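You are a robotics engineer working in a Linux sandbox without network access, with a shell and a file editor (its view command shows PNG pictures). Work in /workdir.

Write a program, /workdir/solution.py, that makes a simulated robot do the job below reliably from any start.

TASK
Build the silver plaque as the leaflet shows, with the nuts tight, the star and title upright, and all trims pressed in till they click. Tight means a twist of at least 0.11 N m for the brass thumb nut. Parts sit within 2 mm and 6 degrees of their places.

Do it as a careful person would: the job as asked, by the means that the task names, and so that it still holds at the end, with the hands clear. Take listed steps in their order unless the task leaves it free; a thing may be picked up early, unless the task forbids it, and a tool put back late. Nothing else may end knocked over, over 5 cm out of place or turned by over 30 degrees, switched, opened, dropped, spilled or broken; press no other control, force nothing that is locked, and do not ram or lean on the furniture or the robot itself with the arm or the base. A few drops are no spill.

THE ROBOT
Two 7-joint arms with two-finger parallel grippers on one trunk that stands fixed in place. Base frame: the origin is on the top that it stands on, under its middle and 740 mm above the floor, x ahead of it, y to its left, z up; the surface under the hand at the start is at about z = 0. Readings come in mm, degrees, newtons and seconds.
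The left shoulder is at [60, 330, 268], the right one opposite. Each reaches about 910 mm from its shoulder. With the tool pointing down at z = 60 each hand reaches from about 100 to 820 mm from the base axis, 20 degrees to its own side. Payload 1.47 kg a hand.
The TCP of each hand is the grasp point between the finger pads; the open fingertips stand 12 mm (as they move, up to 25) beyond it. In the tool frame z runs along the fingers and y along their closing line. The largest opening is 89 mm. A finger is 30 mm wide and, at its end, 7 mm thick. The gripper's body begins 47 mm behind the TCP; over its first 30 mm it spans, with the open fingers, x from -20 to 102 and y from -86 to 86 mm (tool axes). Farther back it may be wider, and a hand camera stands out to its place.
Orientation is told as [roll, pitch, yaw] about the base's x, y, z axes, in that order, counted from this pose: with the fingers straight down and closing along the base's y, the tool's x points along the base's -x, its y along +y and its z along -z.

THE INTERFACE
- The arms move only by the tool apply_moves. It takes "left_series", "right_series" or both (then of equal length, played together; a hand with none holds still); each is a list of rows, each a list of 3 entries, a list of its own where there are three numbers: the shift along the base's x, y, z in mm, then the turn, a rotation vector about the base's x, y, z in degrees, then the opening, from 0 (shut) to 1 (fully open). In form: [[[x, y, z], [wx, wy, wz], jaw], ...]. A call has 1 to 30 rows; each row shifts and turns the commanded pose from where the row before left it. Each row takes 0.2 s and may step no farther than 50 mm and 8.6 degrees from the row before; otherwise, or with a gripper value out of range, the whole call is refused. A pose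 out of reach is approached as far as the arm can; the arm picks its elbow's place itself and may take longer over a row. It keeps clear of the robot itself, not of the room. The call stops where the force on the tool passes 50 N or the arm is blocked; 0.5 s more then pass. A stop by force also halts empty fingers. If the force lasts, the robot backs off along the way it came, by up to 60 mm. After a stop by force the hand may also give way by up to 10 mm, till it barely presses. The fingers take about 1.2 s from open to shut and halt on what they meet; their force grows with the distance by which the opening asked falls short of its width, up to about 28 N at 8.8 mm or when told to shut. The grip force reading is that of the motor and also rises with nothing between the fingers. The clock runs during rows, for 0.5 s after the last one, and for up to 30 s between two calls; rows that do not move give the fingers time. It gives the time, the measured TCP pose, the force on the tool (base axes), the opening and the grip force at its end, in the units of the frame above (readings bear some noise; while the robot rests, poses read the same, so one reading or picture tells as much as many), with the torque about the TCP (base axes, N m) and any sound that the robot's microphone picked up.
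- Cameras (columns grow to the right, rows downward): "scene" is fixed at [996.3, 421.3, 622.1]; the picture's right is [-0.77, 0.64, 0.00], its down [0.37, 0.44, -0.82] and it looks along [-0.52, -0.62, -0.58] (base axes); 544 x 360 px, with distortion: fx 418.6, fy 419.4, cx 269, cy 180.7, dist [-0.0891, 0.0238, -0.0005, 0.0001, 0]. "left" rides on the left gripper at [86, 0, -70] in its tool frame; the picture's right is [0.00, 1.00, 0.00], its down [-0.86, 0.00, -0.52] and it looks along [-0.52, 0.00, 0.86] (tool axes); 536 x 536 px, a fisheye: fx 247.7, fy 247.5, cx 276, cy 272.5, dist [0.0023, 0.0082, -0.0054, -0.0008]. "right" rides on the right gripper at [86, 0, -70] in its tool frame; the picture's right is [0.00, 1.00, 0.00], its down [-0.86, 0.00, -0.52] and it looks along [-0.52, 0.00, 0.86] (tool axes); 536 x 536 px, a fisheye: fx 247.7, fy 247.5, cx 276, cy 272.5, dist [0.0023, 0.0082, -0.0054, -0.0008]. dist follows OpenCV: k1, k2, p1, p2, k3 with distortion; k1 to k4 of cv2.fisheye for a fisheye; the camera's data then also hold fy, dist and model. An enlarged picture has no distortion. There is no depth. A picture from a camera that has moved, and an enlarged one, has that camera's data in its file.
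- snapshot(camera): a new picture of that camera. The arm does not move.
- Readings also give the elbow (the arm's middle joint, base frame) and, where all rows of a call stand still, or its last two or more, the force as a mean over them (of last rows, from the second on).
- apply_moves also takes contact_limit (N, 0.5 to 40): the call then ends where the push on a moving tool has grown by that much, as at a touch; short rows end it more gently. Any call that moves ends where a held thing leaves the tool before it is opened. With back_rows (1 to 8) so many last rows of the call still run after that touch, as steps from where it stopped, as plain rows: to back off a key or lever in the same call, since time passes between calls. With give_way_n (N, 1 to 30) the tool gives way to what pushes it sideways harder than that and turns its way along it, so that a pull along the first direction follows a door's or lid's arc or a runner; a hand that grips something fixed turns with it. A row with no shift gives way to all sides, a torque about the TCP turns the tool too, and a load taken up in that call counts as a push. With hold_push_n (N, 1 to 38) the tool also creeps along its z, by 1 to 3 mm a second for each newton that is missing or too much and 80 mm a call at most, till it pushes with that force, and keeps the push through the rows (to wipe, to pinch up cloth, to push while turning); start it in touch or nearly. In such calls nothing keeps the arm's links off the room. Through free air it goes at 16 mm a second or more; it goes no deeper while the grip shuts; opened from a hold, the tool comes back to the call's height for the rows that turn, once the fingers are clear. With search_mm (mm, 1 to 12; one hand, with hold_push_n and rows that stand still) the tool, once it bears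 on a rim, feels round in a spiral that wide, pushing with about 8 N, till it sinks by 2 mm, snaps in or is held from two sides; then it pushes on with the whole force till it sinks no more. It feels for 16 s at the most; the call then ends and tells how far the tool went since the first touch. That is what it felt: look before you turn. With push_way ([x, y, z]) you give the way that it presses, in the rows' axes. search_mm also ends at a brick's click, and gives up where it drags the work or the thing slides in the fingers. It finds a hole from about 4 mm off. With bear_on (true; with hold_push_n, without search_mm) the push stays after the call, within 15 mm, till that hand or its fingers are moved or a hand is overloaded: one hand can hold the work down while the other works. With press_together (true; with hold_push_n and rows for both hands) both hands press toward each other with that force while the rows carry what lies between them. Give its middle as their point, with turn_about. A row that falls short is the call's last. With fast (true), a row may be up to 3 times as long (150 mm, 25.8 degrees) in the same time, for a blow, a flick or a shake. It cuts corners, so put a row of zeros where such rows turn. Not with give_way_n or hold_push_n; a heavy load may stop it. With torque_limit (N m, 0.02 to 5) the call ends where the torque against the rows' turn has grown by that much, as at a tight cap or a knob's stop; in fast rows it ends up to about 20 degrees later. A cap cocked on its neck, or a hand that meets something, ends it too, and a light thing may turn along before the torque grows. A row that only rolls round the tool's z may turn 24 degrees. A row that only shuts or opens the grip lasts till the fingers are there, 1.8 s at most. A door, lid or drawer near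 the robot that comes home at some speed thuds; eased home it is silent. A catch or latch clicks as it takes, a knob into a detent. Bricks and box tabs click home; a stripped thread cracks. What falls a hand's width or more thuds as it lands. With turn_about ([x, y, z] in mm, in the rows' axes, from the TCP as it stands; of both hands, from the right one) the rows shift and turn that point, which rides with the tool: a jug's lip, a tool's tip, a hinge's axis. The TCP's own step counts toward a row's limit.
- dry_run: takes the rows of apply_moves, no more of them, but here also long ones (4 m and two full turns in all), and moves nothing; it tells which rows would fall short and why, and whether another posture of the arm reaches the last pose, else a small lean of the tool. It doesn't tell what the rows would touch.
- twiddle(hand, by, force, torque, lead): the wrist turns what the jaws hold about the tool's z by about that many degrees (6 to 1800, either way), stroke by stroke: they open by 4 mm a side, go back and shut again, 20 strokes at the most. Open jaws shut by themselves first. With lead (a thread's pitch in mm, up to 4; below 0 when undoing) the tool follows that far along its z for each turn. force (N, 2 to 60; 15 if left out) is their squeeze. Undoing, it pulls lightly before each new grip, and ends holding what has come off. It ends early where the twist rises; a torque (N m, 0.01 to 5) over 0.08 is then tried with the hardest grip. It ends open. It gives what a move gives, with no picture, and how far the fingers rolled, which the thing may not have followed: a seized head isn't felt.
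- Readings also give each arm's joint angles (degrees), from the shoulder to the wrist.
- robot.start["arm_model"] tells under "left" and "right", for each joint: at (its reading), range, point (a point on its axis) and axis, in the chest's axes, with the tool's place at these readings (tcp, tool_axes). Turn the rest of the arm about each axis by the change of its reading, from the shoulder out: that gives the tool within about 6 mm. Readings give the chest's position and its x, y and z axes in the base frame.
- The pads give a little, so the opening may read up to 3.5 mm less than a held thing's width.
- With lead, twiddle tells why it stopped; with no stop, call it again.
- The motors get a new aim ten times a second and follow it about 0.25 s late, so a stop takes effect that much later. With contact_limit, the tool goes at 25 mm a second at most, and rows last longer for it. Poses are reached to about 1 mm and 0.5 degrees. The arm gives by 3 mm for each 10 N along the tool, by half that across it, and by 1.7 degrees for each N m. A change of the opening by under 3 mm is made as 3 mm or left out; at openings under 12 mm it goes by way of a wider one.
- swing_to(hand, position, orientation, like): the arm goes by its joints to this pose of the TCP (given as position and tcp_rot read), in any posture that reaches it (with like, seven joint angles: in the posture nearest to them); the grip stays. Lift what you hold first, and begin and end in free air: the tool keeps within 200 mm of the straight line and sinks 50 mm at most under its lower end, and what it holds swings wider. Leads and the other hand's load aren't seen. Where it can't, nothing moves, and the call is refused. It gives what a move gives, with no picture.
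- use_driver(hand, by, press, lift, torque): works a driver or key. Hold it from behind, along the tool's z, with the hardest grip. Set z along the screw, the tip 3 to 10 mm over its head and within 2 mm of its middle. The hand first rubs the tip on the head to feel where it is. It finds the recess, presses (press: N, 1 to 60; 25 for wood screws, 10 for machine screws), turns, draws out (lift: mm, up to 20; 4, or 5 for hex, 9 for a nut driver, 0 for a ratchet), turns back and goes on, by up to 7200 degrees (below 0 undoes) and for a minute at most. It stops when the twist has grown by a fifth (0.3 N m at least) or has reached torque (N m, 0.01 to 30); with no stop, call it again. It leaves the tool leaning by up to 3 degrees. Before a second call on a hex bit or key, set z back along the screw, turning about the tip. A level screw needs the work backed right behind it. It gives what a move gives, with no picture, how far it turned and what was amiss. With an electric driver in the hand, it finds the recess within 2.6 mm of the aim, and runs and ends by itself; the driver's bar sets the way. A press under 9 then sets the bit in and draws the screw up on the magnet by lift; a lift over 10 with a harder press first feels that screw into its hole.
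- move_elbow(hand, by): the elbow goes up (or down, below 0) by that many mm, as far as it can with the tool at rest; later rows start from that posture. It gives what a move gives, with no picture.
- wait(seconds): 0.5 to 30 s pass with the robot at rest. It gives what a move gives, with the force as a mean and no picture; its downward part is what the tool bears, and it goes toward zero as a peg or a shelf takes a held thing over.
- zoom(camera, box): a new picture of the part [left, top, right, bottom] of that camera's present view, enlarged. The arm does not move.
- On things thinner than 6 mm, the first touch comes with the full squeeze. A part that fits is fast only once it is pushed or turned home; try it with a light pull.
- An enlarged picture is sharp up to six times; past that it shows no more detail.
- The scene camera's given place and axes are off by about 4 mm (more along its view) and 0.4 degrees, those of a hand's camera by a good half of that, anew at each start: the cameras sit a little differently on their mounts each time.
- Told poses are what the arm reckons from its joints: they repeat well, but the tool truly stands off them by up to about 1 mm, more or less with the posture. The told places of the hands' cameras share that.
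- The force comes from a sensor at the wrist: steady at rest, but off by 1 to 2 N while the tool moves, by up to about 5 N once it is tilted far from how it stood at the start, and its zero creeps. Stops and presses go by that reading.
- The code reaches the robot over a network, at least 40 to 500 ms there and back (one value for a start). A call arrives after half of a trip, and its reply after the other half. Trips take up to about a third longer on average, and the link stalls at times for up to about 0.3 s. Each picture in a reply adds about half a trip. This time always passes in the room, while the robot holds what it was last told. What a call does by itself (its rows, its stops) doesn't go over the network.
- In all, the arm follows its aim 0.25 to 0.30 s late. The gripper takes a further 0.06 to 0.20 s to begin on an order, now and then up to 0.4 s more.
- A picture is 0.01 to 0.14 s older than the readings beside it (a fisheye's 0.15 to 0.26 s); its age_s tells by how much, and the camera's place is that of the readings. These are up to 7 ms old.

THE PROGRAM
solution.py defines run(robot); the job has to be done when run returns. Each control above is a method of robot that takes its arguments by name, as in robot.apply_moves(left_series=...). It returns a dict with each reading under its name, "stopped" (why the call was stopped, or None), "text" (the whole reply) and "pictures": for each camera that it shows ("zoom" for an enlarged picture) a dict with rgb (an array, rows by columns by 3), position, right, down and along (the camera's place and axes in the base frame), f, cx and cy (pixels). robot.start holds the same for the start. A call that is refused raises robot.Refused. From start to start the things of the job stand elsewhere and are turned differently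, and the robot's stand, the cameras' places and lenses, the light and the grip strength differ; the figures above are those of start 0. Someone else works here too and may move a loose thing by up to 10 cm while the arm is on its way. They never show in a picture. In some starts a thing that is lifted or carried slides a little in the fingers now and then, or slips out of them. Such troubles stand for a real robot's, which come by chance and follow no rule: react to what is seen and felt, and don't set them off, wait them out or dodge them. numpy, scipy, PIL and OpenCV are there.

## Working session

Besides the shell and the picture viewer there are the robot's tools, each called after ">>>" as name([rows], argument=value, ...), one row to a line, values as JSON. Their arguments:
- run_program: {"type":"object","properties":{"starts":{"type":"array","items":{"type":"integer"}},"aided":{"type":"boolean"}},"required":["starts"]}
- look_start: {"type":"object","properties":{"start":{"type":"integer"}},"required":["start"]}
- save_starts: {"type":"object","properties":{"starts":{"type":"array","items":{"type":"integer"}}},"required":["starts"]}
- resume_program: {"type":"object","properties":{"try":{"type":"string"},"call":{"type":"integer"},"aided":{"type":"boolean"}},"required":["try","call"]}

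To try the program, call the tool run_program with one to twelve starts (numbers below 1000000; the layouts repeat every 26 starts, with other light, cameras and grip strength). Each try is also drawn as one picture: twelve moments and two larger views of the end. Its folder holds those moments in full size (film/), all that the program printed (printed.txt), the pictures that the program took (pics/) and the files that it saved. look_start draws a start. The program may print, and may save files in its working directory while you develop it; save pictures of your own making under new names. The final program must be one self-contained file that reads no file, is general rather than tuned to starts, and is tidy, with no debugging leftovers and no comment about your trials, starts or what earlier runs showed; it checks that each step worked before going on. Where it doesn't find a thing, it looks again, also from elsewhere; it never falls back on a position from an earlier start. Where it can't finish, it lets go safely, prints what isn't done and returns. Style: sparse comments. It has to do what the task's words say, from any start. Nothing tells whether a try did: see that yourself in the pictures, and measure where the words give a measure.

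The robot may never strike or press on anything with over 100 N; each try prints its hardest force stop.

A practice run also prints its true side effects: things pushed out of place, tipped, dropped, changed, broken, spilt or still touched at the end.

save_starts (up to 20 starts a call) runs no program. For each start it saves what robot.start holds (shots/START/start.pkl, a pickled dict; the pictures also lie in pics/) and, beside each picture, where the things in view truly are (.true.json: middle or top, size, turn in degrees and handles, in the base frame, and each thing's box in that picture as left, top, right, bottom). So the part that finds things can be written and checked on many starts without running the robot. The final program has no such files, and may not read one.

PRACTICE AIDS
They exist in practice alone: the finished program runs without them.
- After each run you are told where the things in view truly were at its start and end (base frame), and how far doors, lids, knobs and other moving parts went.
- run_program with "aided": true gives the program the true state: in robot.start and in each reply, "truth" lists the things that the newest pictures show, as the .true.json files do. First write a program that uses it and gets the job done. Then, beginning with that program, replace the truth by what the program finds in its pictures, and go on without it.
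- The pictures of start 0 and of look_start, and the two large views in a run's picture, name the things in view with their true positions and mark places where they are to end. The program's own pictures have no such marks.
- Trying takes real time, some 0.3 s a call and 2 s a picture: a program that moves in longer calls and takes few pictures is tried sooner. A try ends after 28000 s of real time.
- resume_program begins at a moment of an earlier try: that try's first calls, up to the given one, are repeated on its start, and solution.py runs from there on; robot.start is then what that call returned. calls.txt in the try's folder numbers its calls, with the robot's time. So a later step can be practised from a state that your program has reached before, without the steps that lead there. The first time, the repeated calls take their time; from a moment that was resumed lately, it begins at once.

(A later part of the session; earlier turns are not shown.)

View /workdir/v/scenes0.png

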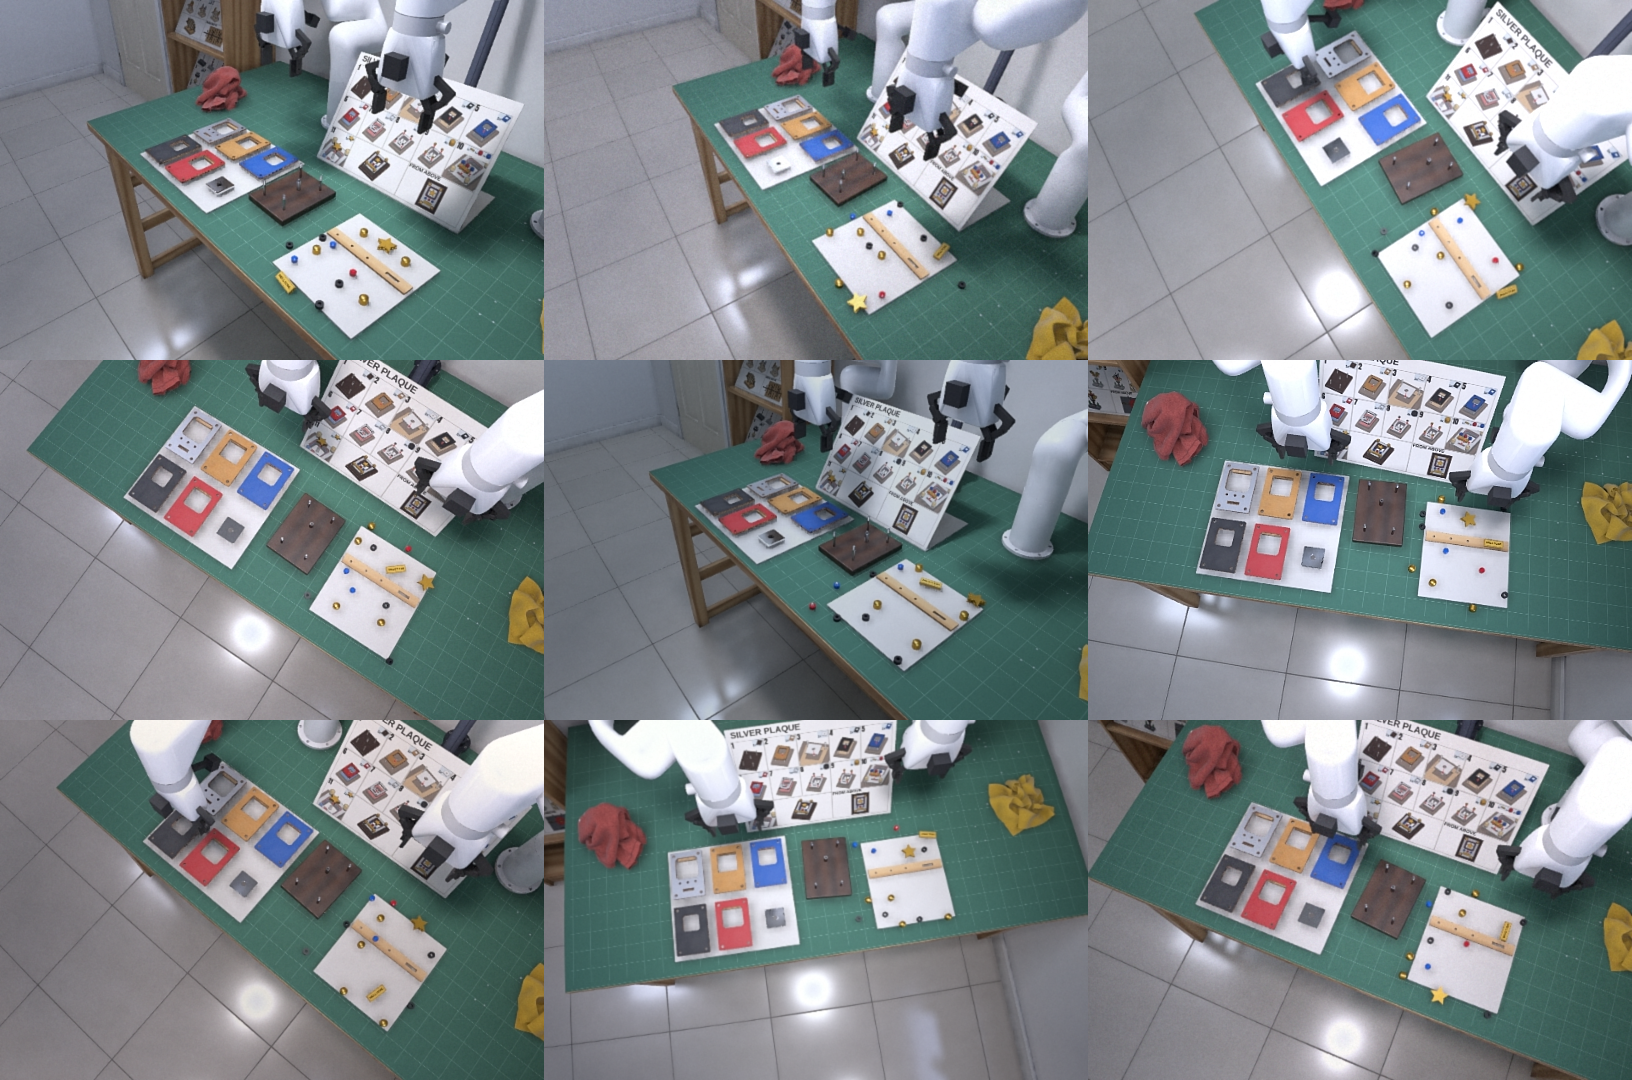

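View /workdir/v/scenes1.png

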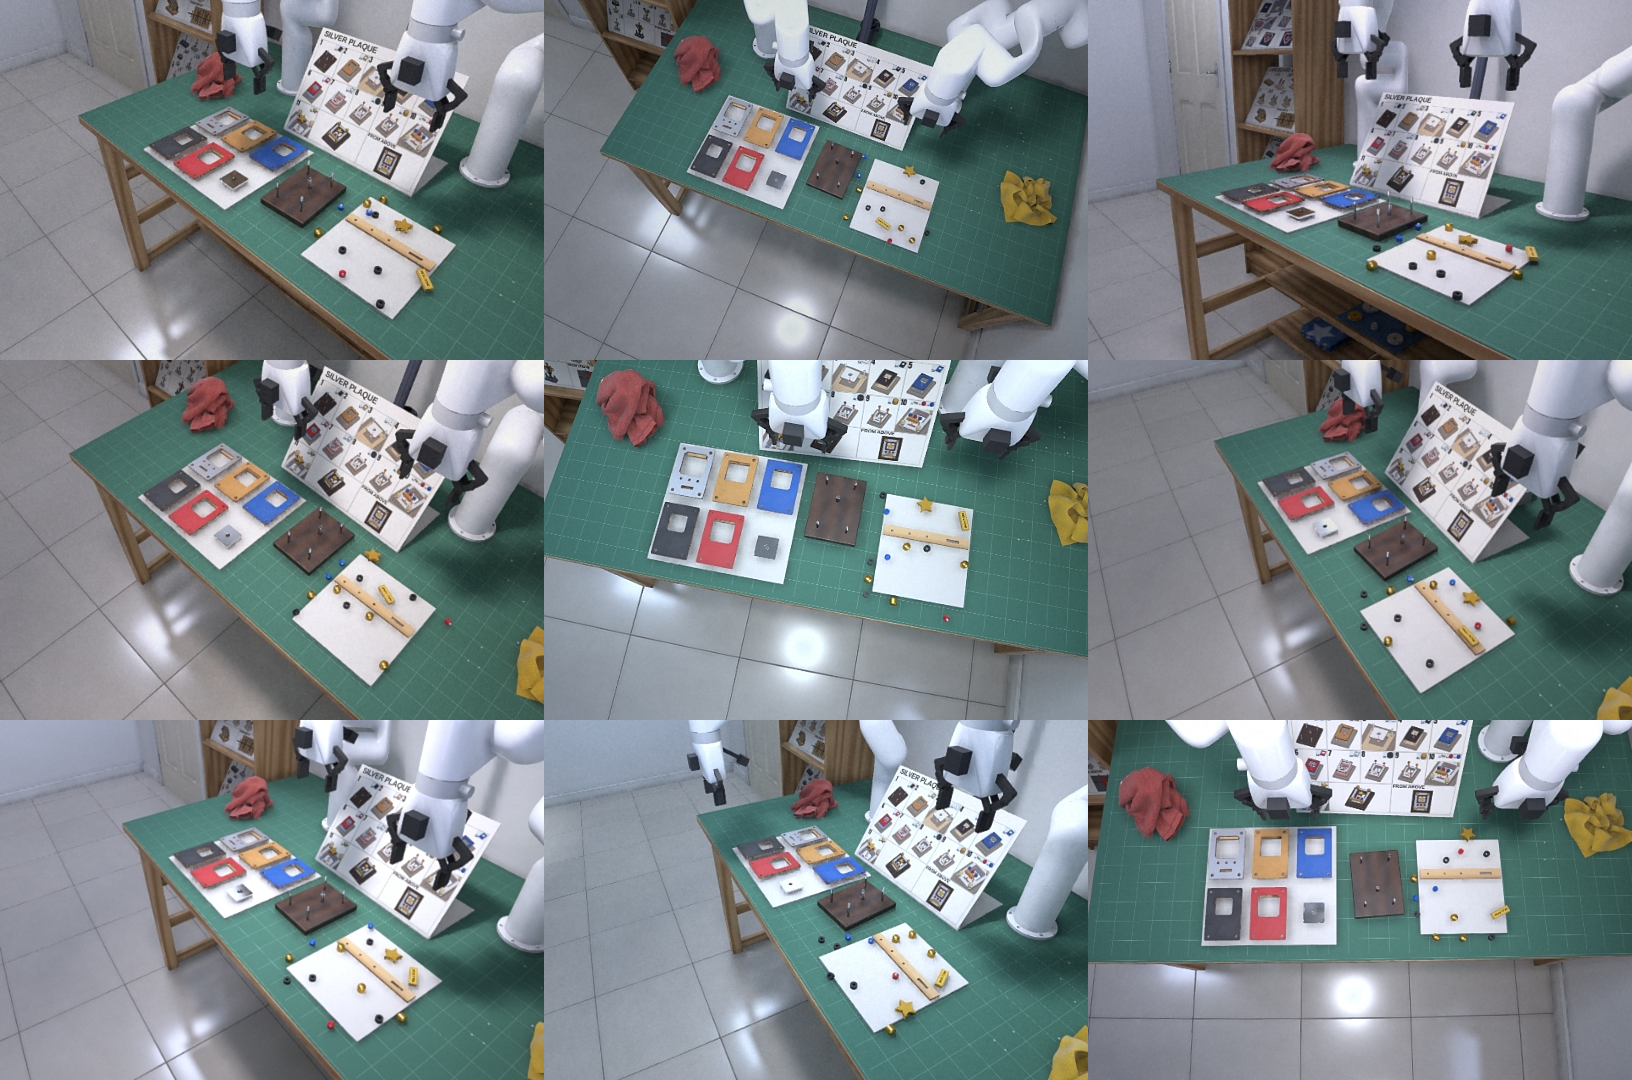

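View /workdir/v/scenes2.png

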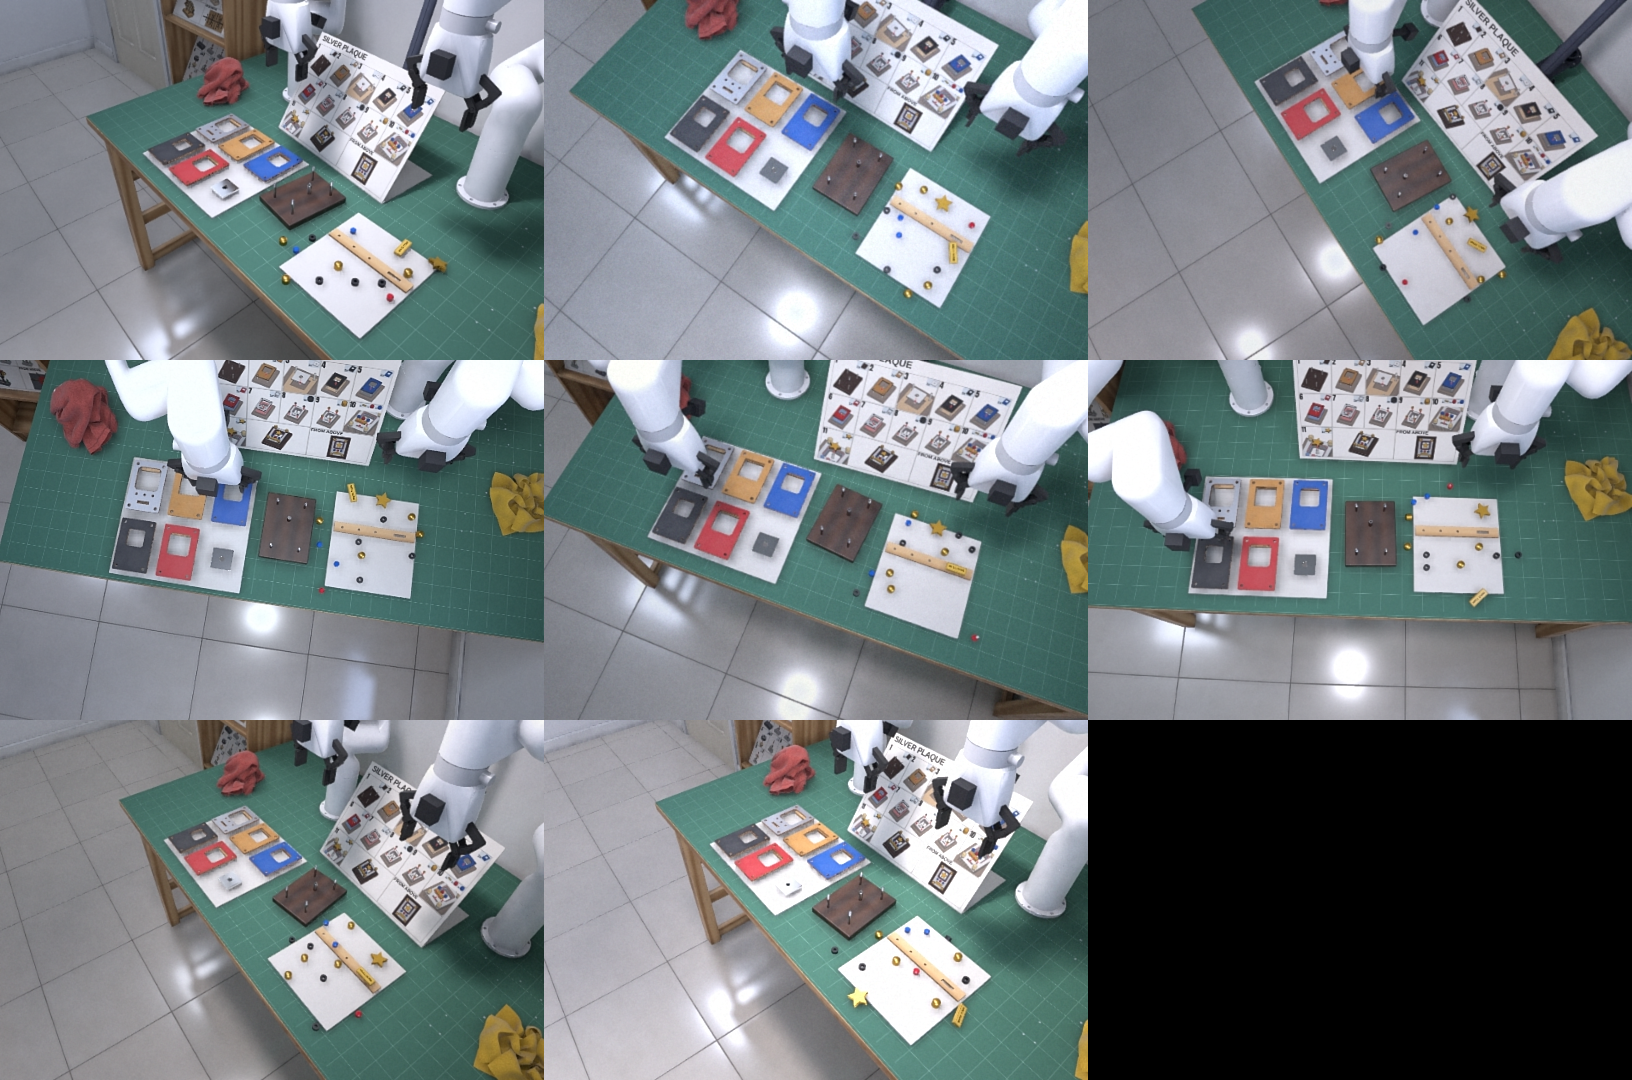

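```bash
cd /workdir; cat > solution.py <<'E'
import numpy as np, cv2, pickle
def save(name, p):
    cv2.imwrite(name+'.png', p['rgb'][..., ::-1])
    print(name, p['rgb'].shape, {k:(np.round(v,4).tolist() if not isinstance(v,str) else v) for k,v in p.items() if k!='rgb'})
def run(robot):
    print(robot.start.get('truth'))
    r = robot.apply_moves(left_series=[[[10,40,0],[0,0,0],1]]*6, right_series=[[[10,-30,0],[0,0,0],1]]*6)
    print(r['text']); print(r.keys()); print(r['pictures'].keys())
    print(r.get('truth'))
    r = robot.snapshot(camera='scene'); save('scene', r['pictures']['scene']); print(r['text'])
    boxes=[(170,0,355,125)]
    for j,y in enumerate((0,35,70)):
        for i,x in enumerate((175,235,290)):
            boxes.append((x,y,x+75,y+50))
    for i,b in enumerate(boxes):
        r = robot.zoom(camera='scene', box=list(b)); save(f'z{i}', r['pictures']['zoom'])
    print(r['text'])
E
```

```text
(no output)
```

>>> run_program(starts=[7], aided=true)

```text
start 7: the program ran to its end; ended at 8 s after 12 calls; force stops 0; side effects: none; picture: runs/003_start7/film.png
truly, at the start (base frame, mm): plaque back middle [428.0, -33.0, 31.0], turned 87.0 degrees; brown window card middle [391.0, -305.0, 17.0], turned 90.0 degrees; black window card middle [549.0, -419.0, 17.0], turned 90.0 degrees; blue window card middle [391.0, -191.0, 17.0], turned 90.0 degrees; red window card middle [549.0, -305.0, 17.0], turned 90.0 degrees; silver window card middle [391.0, -419.0, 17.0], turned 90.0 degrees; mirror tile middle [549.0, -191.0, 16.0], turned 90.0 degrees; black collar middle [583.0, 106.0, 10.0], turned 91.0 degrees; black collar middle [583.0, 33.0, 4.0], turned -146.0 degrees; black collar middle [610.0, 197.0, 10.0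], turned 111.0 degrees; black collar middle [414.0, 253.0, 10.0], turned 101.0 degrees; brass thumb nut middle [539.0, 130.0, 14.0], turned -17.0 degrees; brass thumb nut middle [536.0, 68.0, 11.0], turned 175.0 degrees; brass thumb nut middle [616.0, 147.0, 14.0], turned 171.0 degrees; brass thumb nut middle [615.0, 276.0, 14.0], turned 44.0 degrees; blue gem stud middle [371.0, 59.0, 8.0], turned 5.0 degrees
truly, at the end (base frame, mm): plaque back middle [428.0, -33.0, 31.0], turned 87.0 degrees; brown window card middle [391.0, -305.0, 17.0], turned 90.0 degrees; black window card middle [549.0, -419.0, 17.0], turned 90.0 degrees; blue window card middle [391.0, -191.0, 17.0], turned 90.0 degrees; red window card middle [549.0, -305.0, 17.0], turned 90.0 degrees; silver window card middle [391.0, -419.0, 17.0], turned 90.0 degrees; mirror tile middle [549.0, -191.0, 16.0], turned 90.0 degrees; black collar middle [583.0, 106.0, 10.0], turned 91.0 degrees; black collar middle [583.0, 33.0, 4.0], turned -146.0 degrees; black collar middle [610.0, 197.0, 10.0], turned 111.0 degrees; black collar middle [414.0, 253.0, 10.0], turned 101.0 degrees; brass thumb nut middle [539.0, 130.0, 14.0], turned -17.0 degrees; brass thumb nut middle [536.0, 68.0, 11.0], turned 175.0 degrees; brass thumb nut middle [616.0, 147.0, 14.0], turned 171.0 degrees; brass thumb nut middle [615.0, 276.0, 14.0], turned 44.0 degrees; blue gem stud middle [371.0, 59.0, 8.0], turned 5.0 degrees
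]}]
scene (360, 544, 3) {'position': [764.3, -120.5, 1068.9], 'right': [0.1465, 0.9892, 0.0], 'down': [0.9622, -0.1425, -0.2319], 'along': [-0.2294, 0.034, -0.9727], 'f': 398.8, 'cx': 269.0, 'cy': 180.7, 'fy': 399.5, 'dist': [-0.0891, 0.0238, -0.0005, 0.0001, 0.0], 'model': 'radial', 'age_s': 0.089}
taken
z0 (358, 544, 3) {'position': [764.3, -120.5, 1068.9], 'right': [0.1465, 0.9892, 0.0], 'down': [0.9622, -0.1425, -0.2319], 'along': [-0.2294, 0.034, -0.9727], 'f': 1110.0, 'cx': 290.5, 'cy': 513.3, 'age_s': 0.054}
z1 (358, 544, 3) {'position': [764.3, -120.5, 1068.9], 'right': [0.1465, 0.9892, 0.0], 'down': [0.9622, -0.1425, -0.2319], 'along': [-0.2294, 0.034, -0.9727], 'f': 2714.2, 'cx': 664.2, 'cy': 1254.6, 'age_s': 0.065}
z2 (358, 544, 3) {'position': [764.3, -120.5, 1068.9], 'right': [0.1465, 0.9892, 0.0], 'down': [0.9622, -0.1425, -0.2319], 'along': [-0.2294, 0.034, -0.9727], 'f': 2745.6, 'cx': 247.3, 'cy': 1264.4, 'age_s': 0.076}
z3 (358, 544, 3) {'position': [764.3, -120.5, 1068.9], 'right': [0.1465, 0.9892, 0.0], 'down': [0.9622, -0.1425, -0.2319], 'along': [-0.2294, 0.034, -0.9727], 'f': 2709.8, 'cx': -133.8, 'cy': 1253.1, 'age_s': 0.04}
z4 (358, 544, 3) {'position': [764.3, -120.5, 1068.9], 'right': [0.1465, 0.9892, 0.0], 'down': [0.9622, -0.1425, -0.2319], 'along': [-0.2294, 0.034, -0.9727], 'f': 2759.3, 'cx': 668.3, 'cy': 1022.2, 'age_s': 0.061}
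z5 (358, 544, 3) {'position': [764.3, -120.5, 1068.9], 'right': [0.1465, 0.9892, 0.0], 'down': [0.9622, -0.1425, -0.2319], 'along': [-0.2294, 0.034, -0.9727], 'f': 2787.0, 'cx': 247.3, 'cy': 1028.9, 'age_s': 0.072}
z6 (358, 544, 3) {'position': [764.3, -120.5, 1068.9], 'right': [0.1465, 0.9892, 0.0], 'down': [0.9622, -0.1425, -0.2319], 'along': [-0.2294, 0.034, -0.9727], 'f': 2763.8, 'cx': -139.5, 'cy': 1023.9, 'age_s': 0.083}
z7 (358, 544, 3) {'position': [764.3, -120.5, 1068.9], 'right': [0.1465, 0.9892, 0.0], 'down': [0.9622, -0.1425, -0.2319], 'along': [-0.2294, 0.034, -0.9727], 'f': 2801.1, 'cx': 672.9, 'cy': 784.9, 'age_s': 0.038}
z8 (358, 544, 3) {'position': [764.3, -120.5, 1068.9], 'right': [0.1465, 0.9892, 0.0], 'down': [0.9622, -0.1425, -0.2319], 'along': [-0.2294, 0.034, -0.9727], 'f': 2824.9, 'cx': 246.9, 'cy': 788.5, 'age_s': 0.059}
z9 (358, 544, 3) {'position': [764.3, -120.5, 1068.9], 'right': [0.1465, 0.9892, 0.0], 'down': [0.9622, -0.1425, -0.2319], 'along': [-0.2294, 0.034, -0.9727], 'f': 2801.1, 'cx': -142.9, 'cy': 784.9, 'age_s': 0.09}
7.02 times; it has an f, cx and cy of its own
```

```bash
cd /workdir; ls -R runs | head -70; cat runs/003_start7/printed.txt | cut -c1-600 | head -40; cat runs/003_start7/calls.txt
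```

```text
runs:
003_start7

runs/003_start7:
calls.txt
film
film.png
pics
printed.txt
scene.png
solution.py
z0.png
z1.png
z2.png
z3.png
z4.png
z5.png
z6.png
z7.png
z8.png
z9.png

runs/003_start7/film:
00_0s.png
01_0s.png
02_0s.png
03_2s.png
04_2s.png
05_2s.png
06_2s.png
07_2s.png
08_2s.png
09_8s.png
10_8s.png
11_8s.png

runs/003_start7/pics:
000_left.json
000_left.png
000_right.json
000_right.png
000_scene.json
000_scene.png
002_scene.json
002_scene.png
003_zoom.json
003_zoom.png
004_zoom.json
004_zoom.png
005_zoom.json
005_zoom.png
006_zoom.json
006_zoom.png
007_zoom.json
007_zoom.png
008_zoom.json
008_zoom.png
009_zoom.json
009_zoom.png
010_zoom.json
010_zoom.png
011_zoom.json
011_zoom.png
012_zoom.json
012_zoom.png
[{'name': 'plaque back', 'centre': [428.0, -33.0, 31.0], 'size': [126.0, 170.0, 63.0], 'yaw': 87.0, 'tilt': 0, 'foot_top_z': [0.0, 63.0]}, {'name': 'brown window card', 'centre': [391.0, -305.0, 17.0], 'size': [90.0, 134.0, 5.0], 'yaw': 90.0, 'tilt': 0, 'foot_top_z': [14.0, 19.0]}, {'name': 'black window card', 'centre': [549.0, -419.0, 17.0], 'size': [90.0, 134.0, 5.0], 'yaw': 90.0, 'tilt': 0, 'foot_top_z': [14.0, 19.0]}, {'name': 'blue window card', 'centre': [391.0, -191.0, 17.0], 'size': [90.0, 134.0, 5.0], 'yaw': 90.0, 'tilt': 0, 'foot_top_z': [14.0, 19.0]}, {'name': 'red window card', 'c
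time_s: 2.1
left_position: [414.4, 405.6, 339.8]
left_tcp_rot: [0.0, 0.0, -0.1]
left_ft_force: [-0.2, 0.0, -0.1]
left_ft_torque: [-0.01, -0.04, 0.0]
left_finger_gap: 89.0
left_finger_force: 0.1
left_joint angles: [53.2, -38.0, -46.2, 119.1, -26.4, 89.4, -166.0]
left_elbow: [-1.0, 473.9, 521.0]
right_position: [461.8, -407.9, 309.1]
right_tcp_rot: [0.1, 0.0, 0.0]
right_ft_force: [0.3, 0.5, -0.1]
right_ft_torque: [-0.07, 0.04, 0.0]
right_finger_gap: 89.0
right_finger_force: 0.1
right_joint angles: [72.5, -41.4, -61.3, 115.4, -35.4, 87.9, -159.9]
right_elbow: [50.8, -510.9, 504.1]
left joints allow a turn about the tool's z of: [50.0, -360.0]
right joints allow a turn about the tool's z of: [360.0, -40.0]
chest position: [0.0, 0.2, 268.0]
chest axes: [[1.0, 0.0, 0.0], [0.0, 1.0, 0.0], [0.0, 0.0, 1.0]]
dict_keys(['stopped', 'text', 'time_s', 'left_position', 'left_tcp_rot', 'left_ft_force', 'left_ft_torque', 'left_finger_gap', 'left_finger_force', 'left_joint angles', 'left_elbow', 'right_position', 'right_tcp_rot', 'right_ft_force', 'right_ft_torque', 'right_finger_gap', 'right_finger_force', 'right_joint angles', 'right_elbow', "left joints allow a turn about the tool's z of", "right joints allow a turn about the tool's z of", 'chest position', 'chest axes', 'truth', 'pictures'])
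dict_keys([])
[{'name': 'plaque back', 'centre': [428.0, -33.0, 31.0], 'size': [126.0, 170.0, 63.0], 'yaw': 87.0, 'tilt': 0, 'foot_top_z': [0.0, 63.0]}, {'name': 'brown window card', 'centre': [391.0, -305.0, 17.0], 'size': [90.0, 134.0, 5.0], 'yaw': 90.0, 'tilt': 0, 'foot_top_z': [14.0, 19.0]}, {'name': 'black window card', 'centre': [549.0, -419.0, 17.0], 'size': [90.0, 134.0, 5.0], 'yaw': 90.0, 'tilt': 0, 'foot_top_z': [14.0, 19.0]}, {'name': 'blue window card', 'centre': [391.0, -191.0, 17.0], 'size': [90.0, 134.0, 5.0], 'yaw': 90.0, 'tilt': 0, 'foot_top_z': [14.0, 19.0]}, {'name': 'red window card', 'c
scene (360, 544, 3) {'position': [764.3, -120.5, 1068.9], 'right': [0.1465, 0.9892, 0.0], 'down': [0.9622, -0.1425, -0.2319], 'along': [-0.2294, 0.034, -0.9727], 'f': 398.8, 'cx': 269.0, 'cy': 180.7, 'fy': 399.5, 'dist': [-0.0891, 0.0238, -0.0005, 0.0001, 0.0], 'model': 'radial', 'age_s': 0.089}
taken
z0 (358, 544, 3) {'position': [764.3, -120.5, 1068.9], 'right': [0.1465, 0.9892, 0.0], 'down': [0.9622, -0.1425, -0.2319], 'along': [-0.2294, 0.034, -0.9727], 'f': 1110.0, 'cx': 290.5, 'cy': 513.3, 'age_s': 0.054}
z1 (358, 544, 3) {'position': [764.3, -120.5, 1068.9], 'right': [0.1465, 0.9892, 0.0], 'down': [0.9622, -0.1425, -0.2319], 'along': [-0.2294, 0.034, -0.9727], 'f': 2714.2, 'cx': 664.2, 'cy': 1254.6, 'age_s': 0.065}
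z2 (358, 544, 3) {'position': [764.3, -120.5, 1068.9], 'right': [0.1465, 0.9892, 0.0], 'down': [0.9622, -0.1425, -0.2319], 'along': [-0.2294, 0.034, -0.9727], 'f': 2745.6, 'cx': 247.3, 'cy': 1264.4, 'age_s': 0.076}
z3 (358, 544, 3) {'position': [764.3, -120.5, 1068.9], 'right': [0.1465, 0.9892, 0.0], 'down': [0.9622, -0.1425, -0.2319], 'along': [-0.2294, 0.034, -0.9727], 'f': 2709.8, 'cx': -133.8, 'cy': 1253.1, 'age_s': 0.04}
z4 (358, 544, 3) {'position': [764.3, -120.5, 1068.9], 'right': [0.1465, 0.9892, 0.0], 'down': [0.9622, -0.1425, -0.2319], 'along': [-0.2294, 0.034, -0.9727], 'f': 2759.3, 'cx': 668.3, 'cy': 1022.2, 'age_s': 0.061}
z5 (358, 544, 3) {'position': [764.3, -120.5, 1068.9], 'right': [0.1465, 0.9892, 0.0], 'down': [0.9622, -0.1425, -0.2319], 'along': [-0.2294, 0.034, -0.9727], 'f': 2787.0, 'cx': 247.3, 'cy': 1028.9, 'age_s': 0.072}
z6 (358, 544, 3) {'position': [764.3, -120.5, 1068.9], 'right': [0.1465, 0.9892, 0.0], 'down': [0.9622, -0.1425, -0.2319], 'along': [-0.2294, 0.034, -0.9727], 'f': 2763.8, 'cx': -139.5, 'cy': 1023.9, 'age_s': 0.083}
z7 (358, 544, 3) {'position': [764.3, -120.5, 1068.9], 'right': [0.1465, 0.9892, 0.0], 'down': [0.9622, -0.1425, -0.2319], 'along': [-0.2294, 0.034, -0.9727], 'f': 2801.1, 'cx': 672.9, 'cy': 784.9, 'age_s': 0.038}
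z8 (358, 544, 3) {'position': [764.3, -120.5, 1068.9], 'right': [0.1465, 0.9892, 0.0], 'down': [0.9622, -0.1425, -0.2319], 'along': [-0.2294, 0.034, -0.9727], 'f': 2824.9, 'cx': 246.9, 'cy': 788.5, 'age_s': 0.059}
z9 (358, 544, 3) {'position': [764.3, -120.5, 1068.9], 'right': [0.1465, 0.9892, 0.0], 'down': [0.9622, -0.1425, -0.2319], 'along': [-0.2294, 0.034, -0.9727], 'f': 2801.1, 'cx': -142.9, 'cy': 784.9, 'age_s': 0.09}
7.02 times; it has an f, cx and cy of its own
1 2.1 s apply_moves
2 2.4 s snapshot
3 2.9 s zoom
4 3.4 s zoom
5 3.9 s zoom
6 4.4 s zoom
7 4.9 s zoom
8 5.3 s zoom
9 5.8 s zoom
10 6.3 s zoom
11 6.8 s zoom
12 7.3 s zoom
```

```bash
cd /workdir; python3 -c "
import cv2,numpy as np
g=[cv2.imread(f'runs/003_start7/z{i}.png') for i in range(1,10)]
cv2.imwrite('v/a.png',np.vstack([np.hstack(g[i*3:i*3+3]) for i in range(3)]))
"
```

```text
(no output)
```

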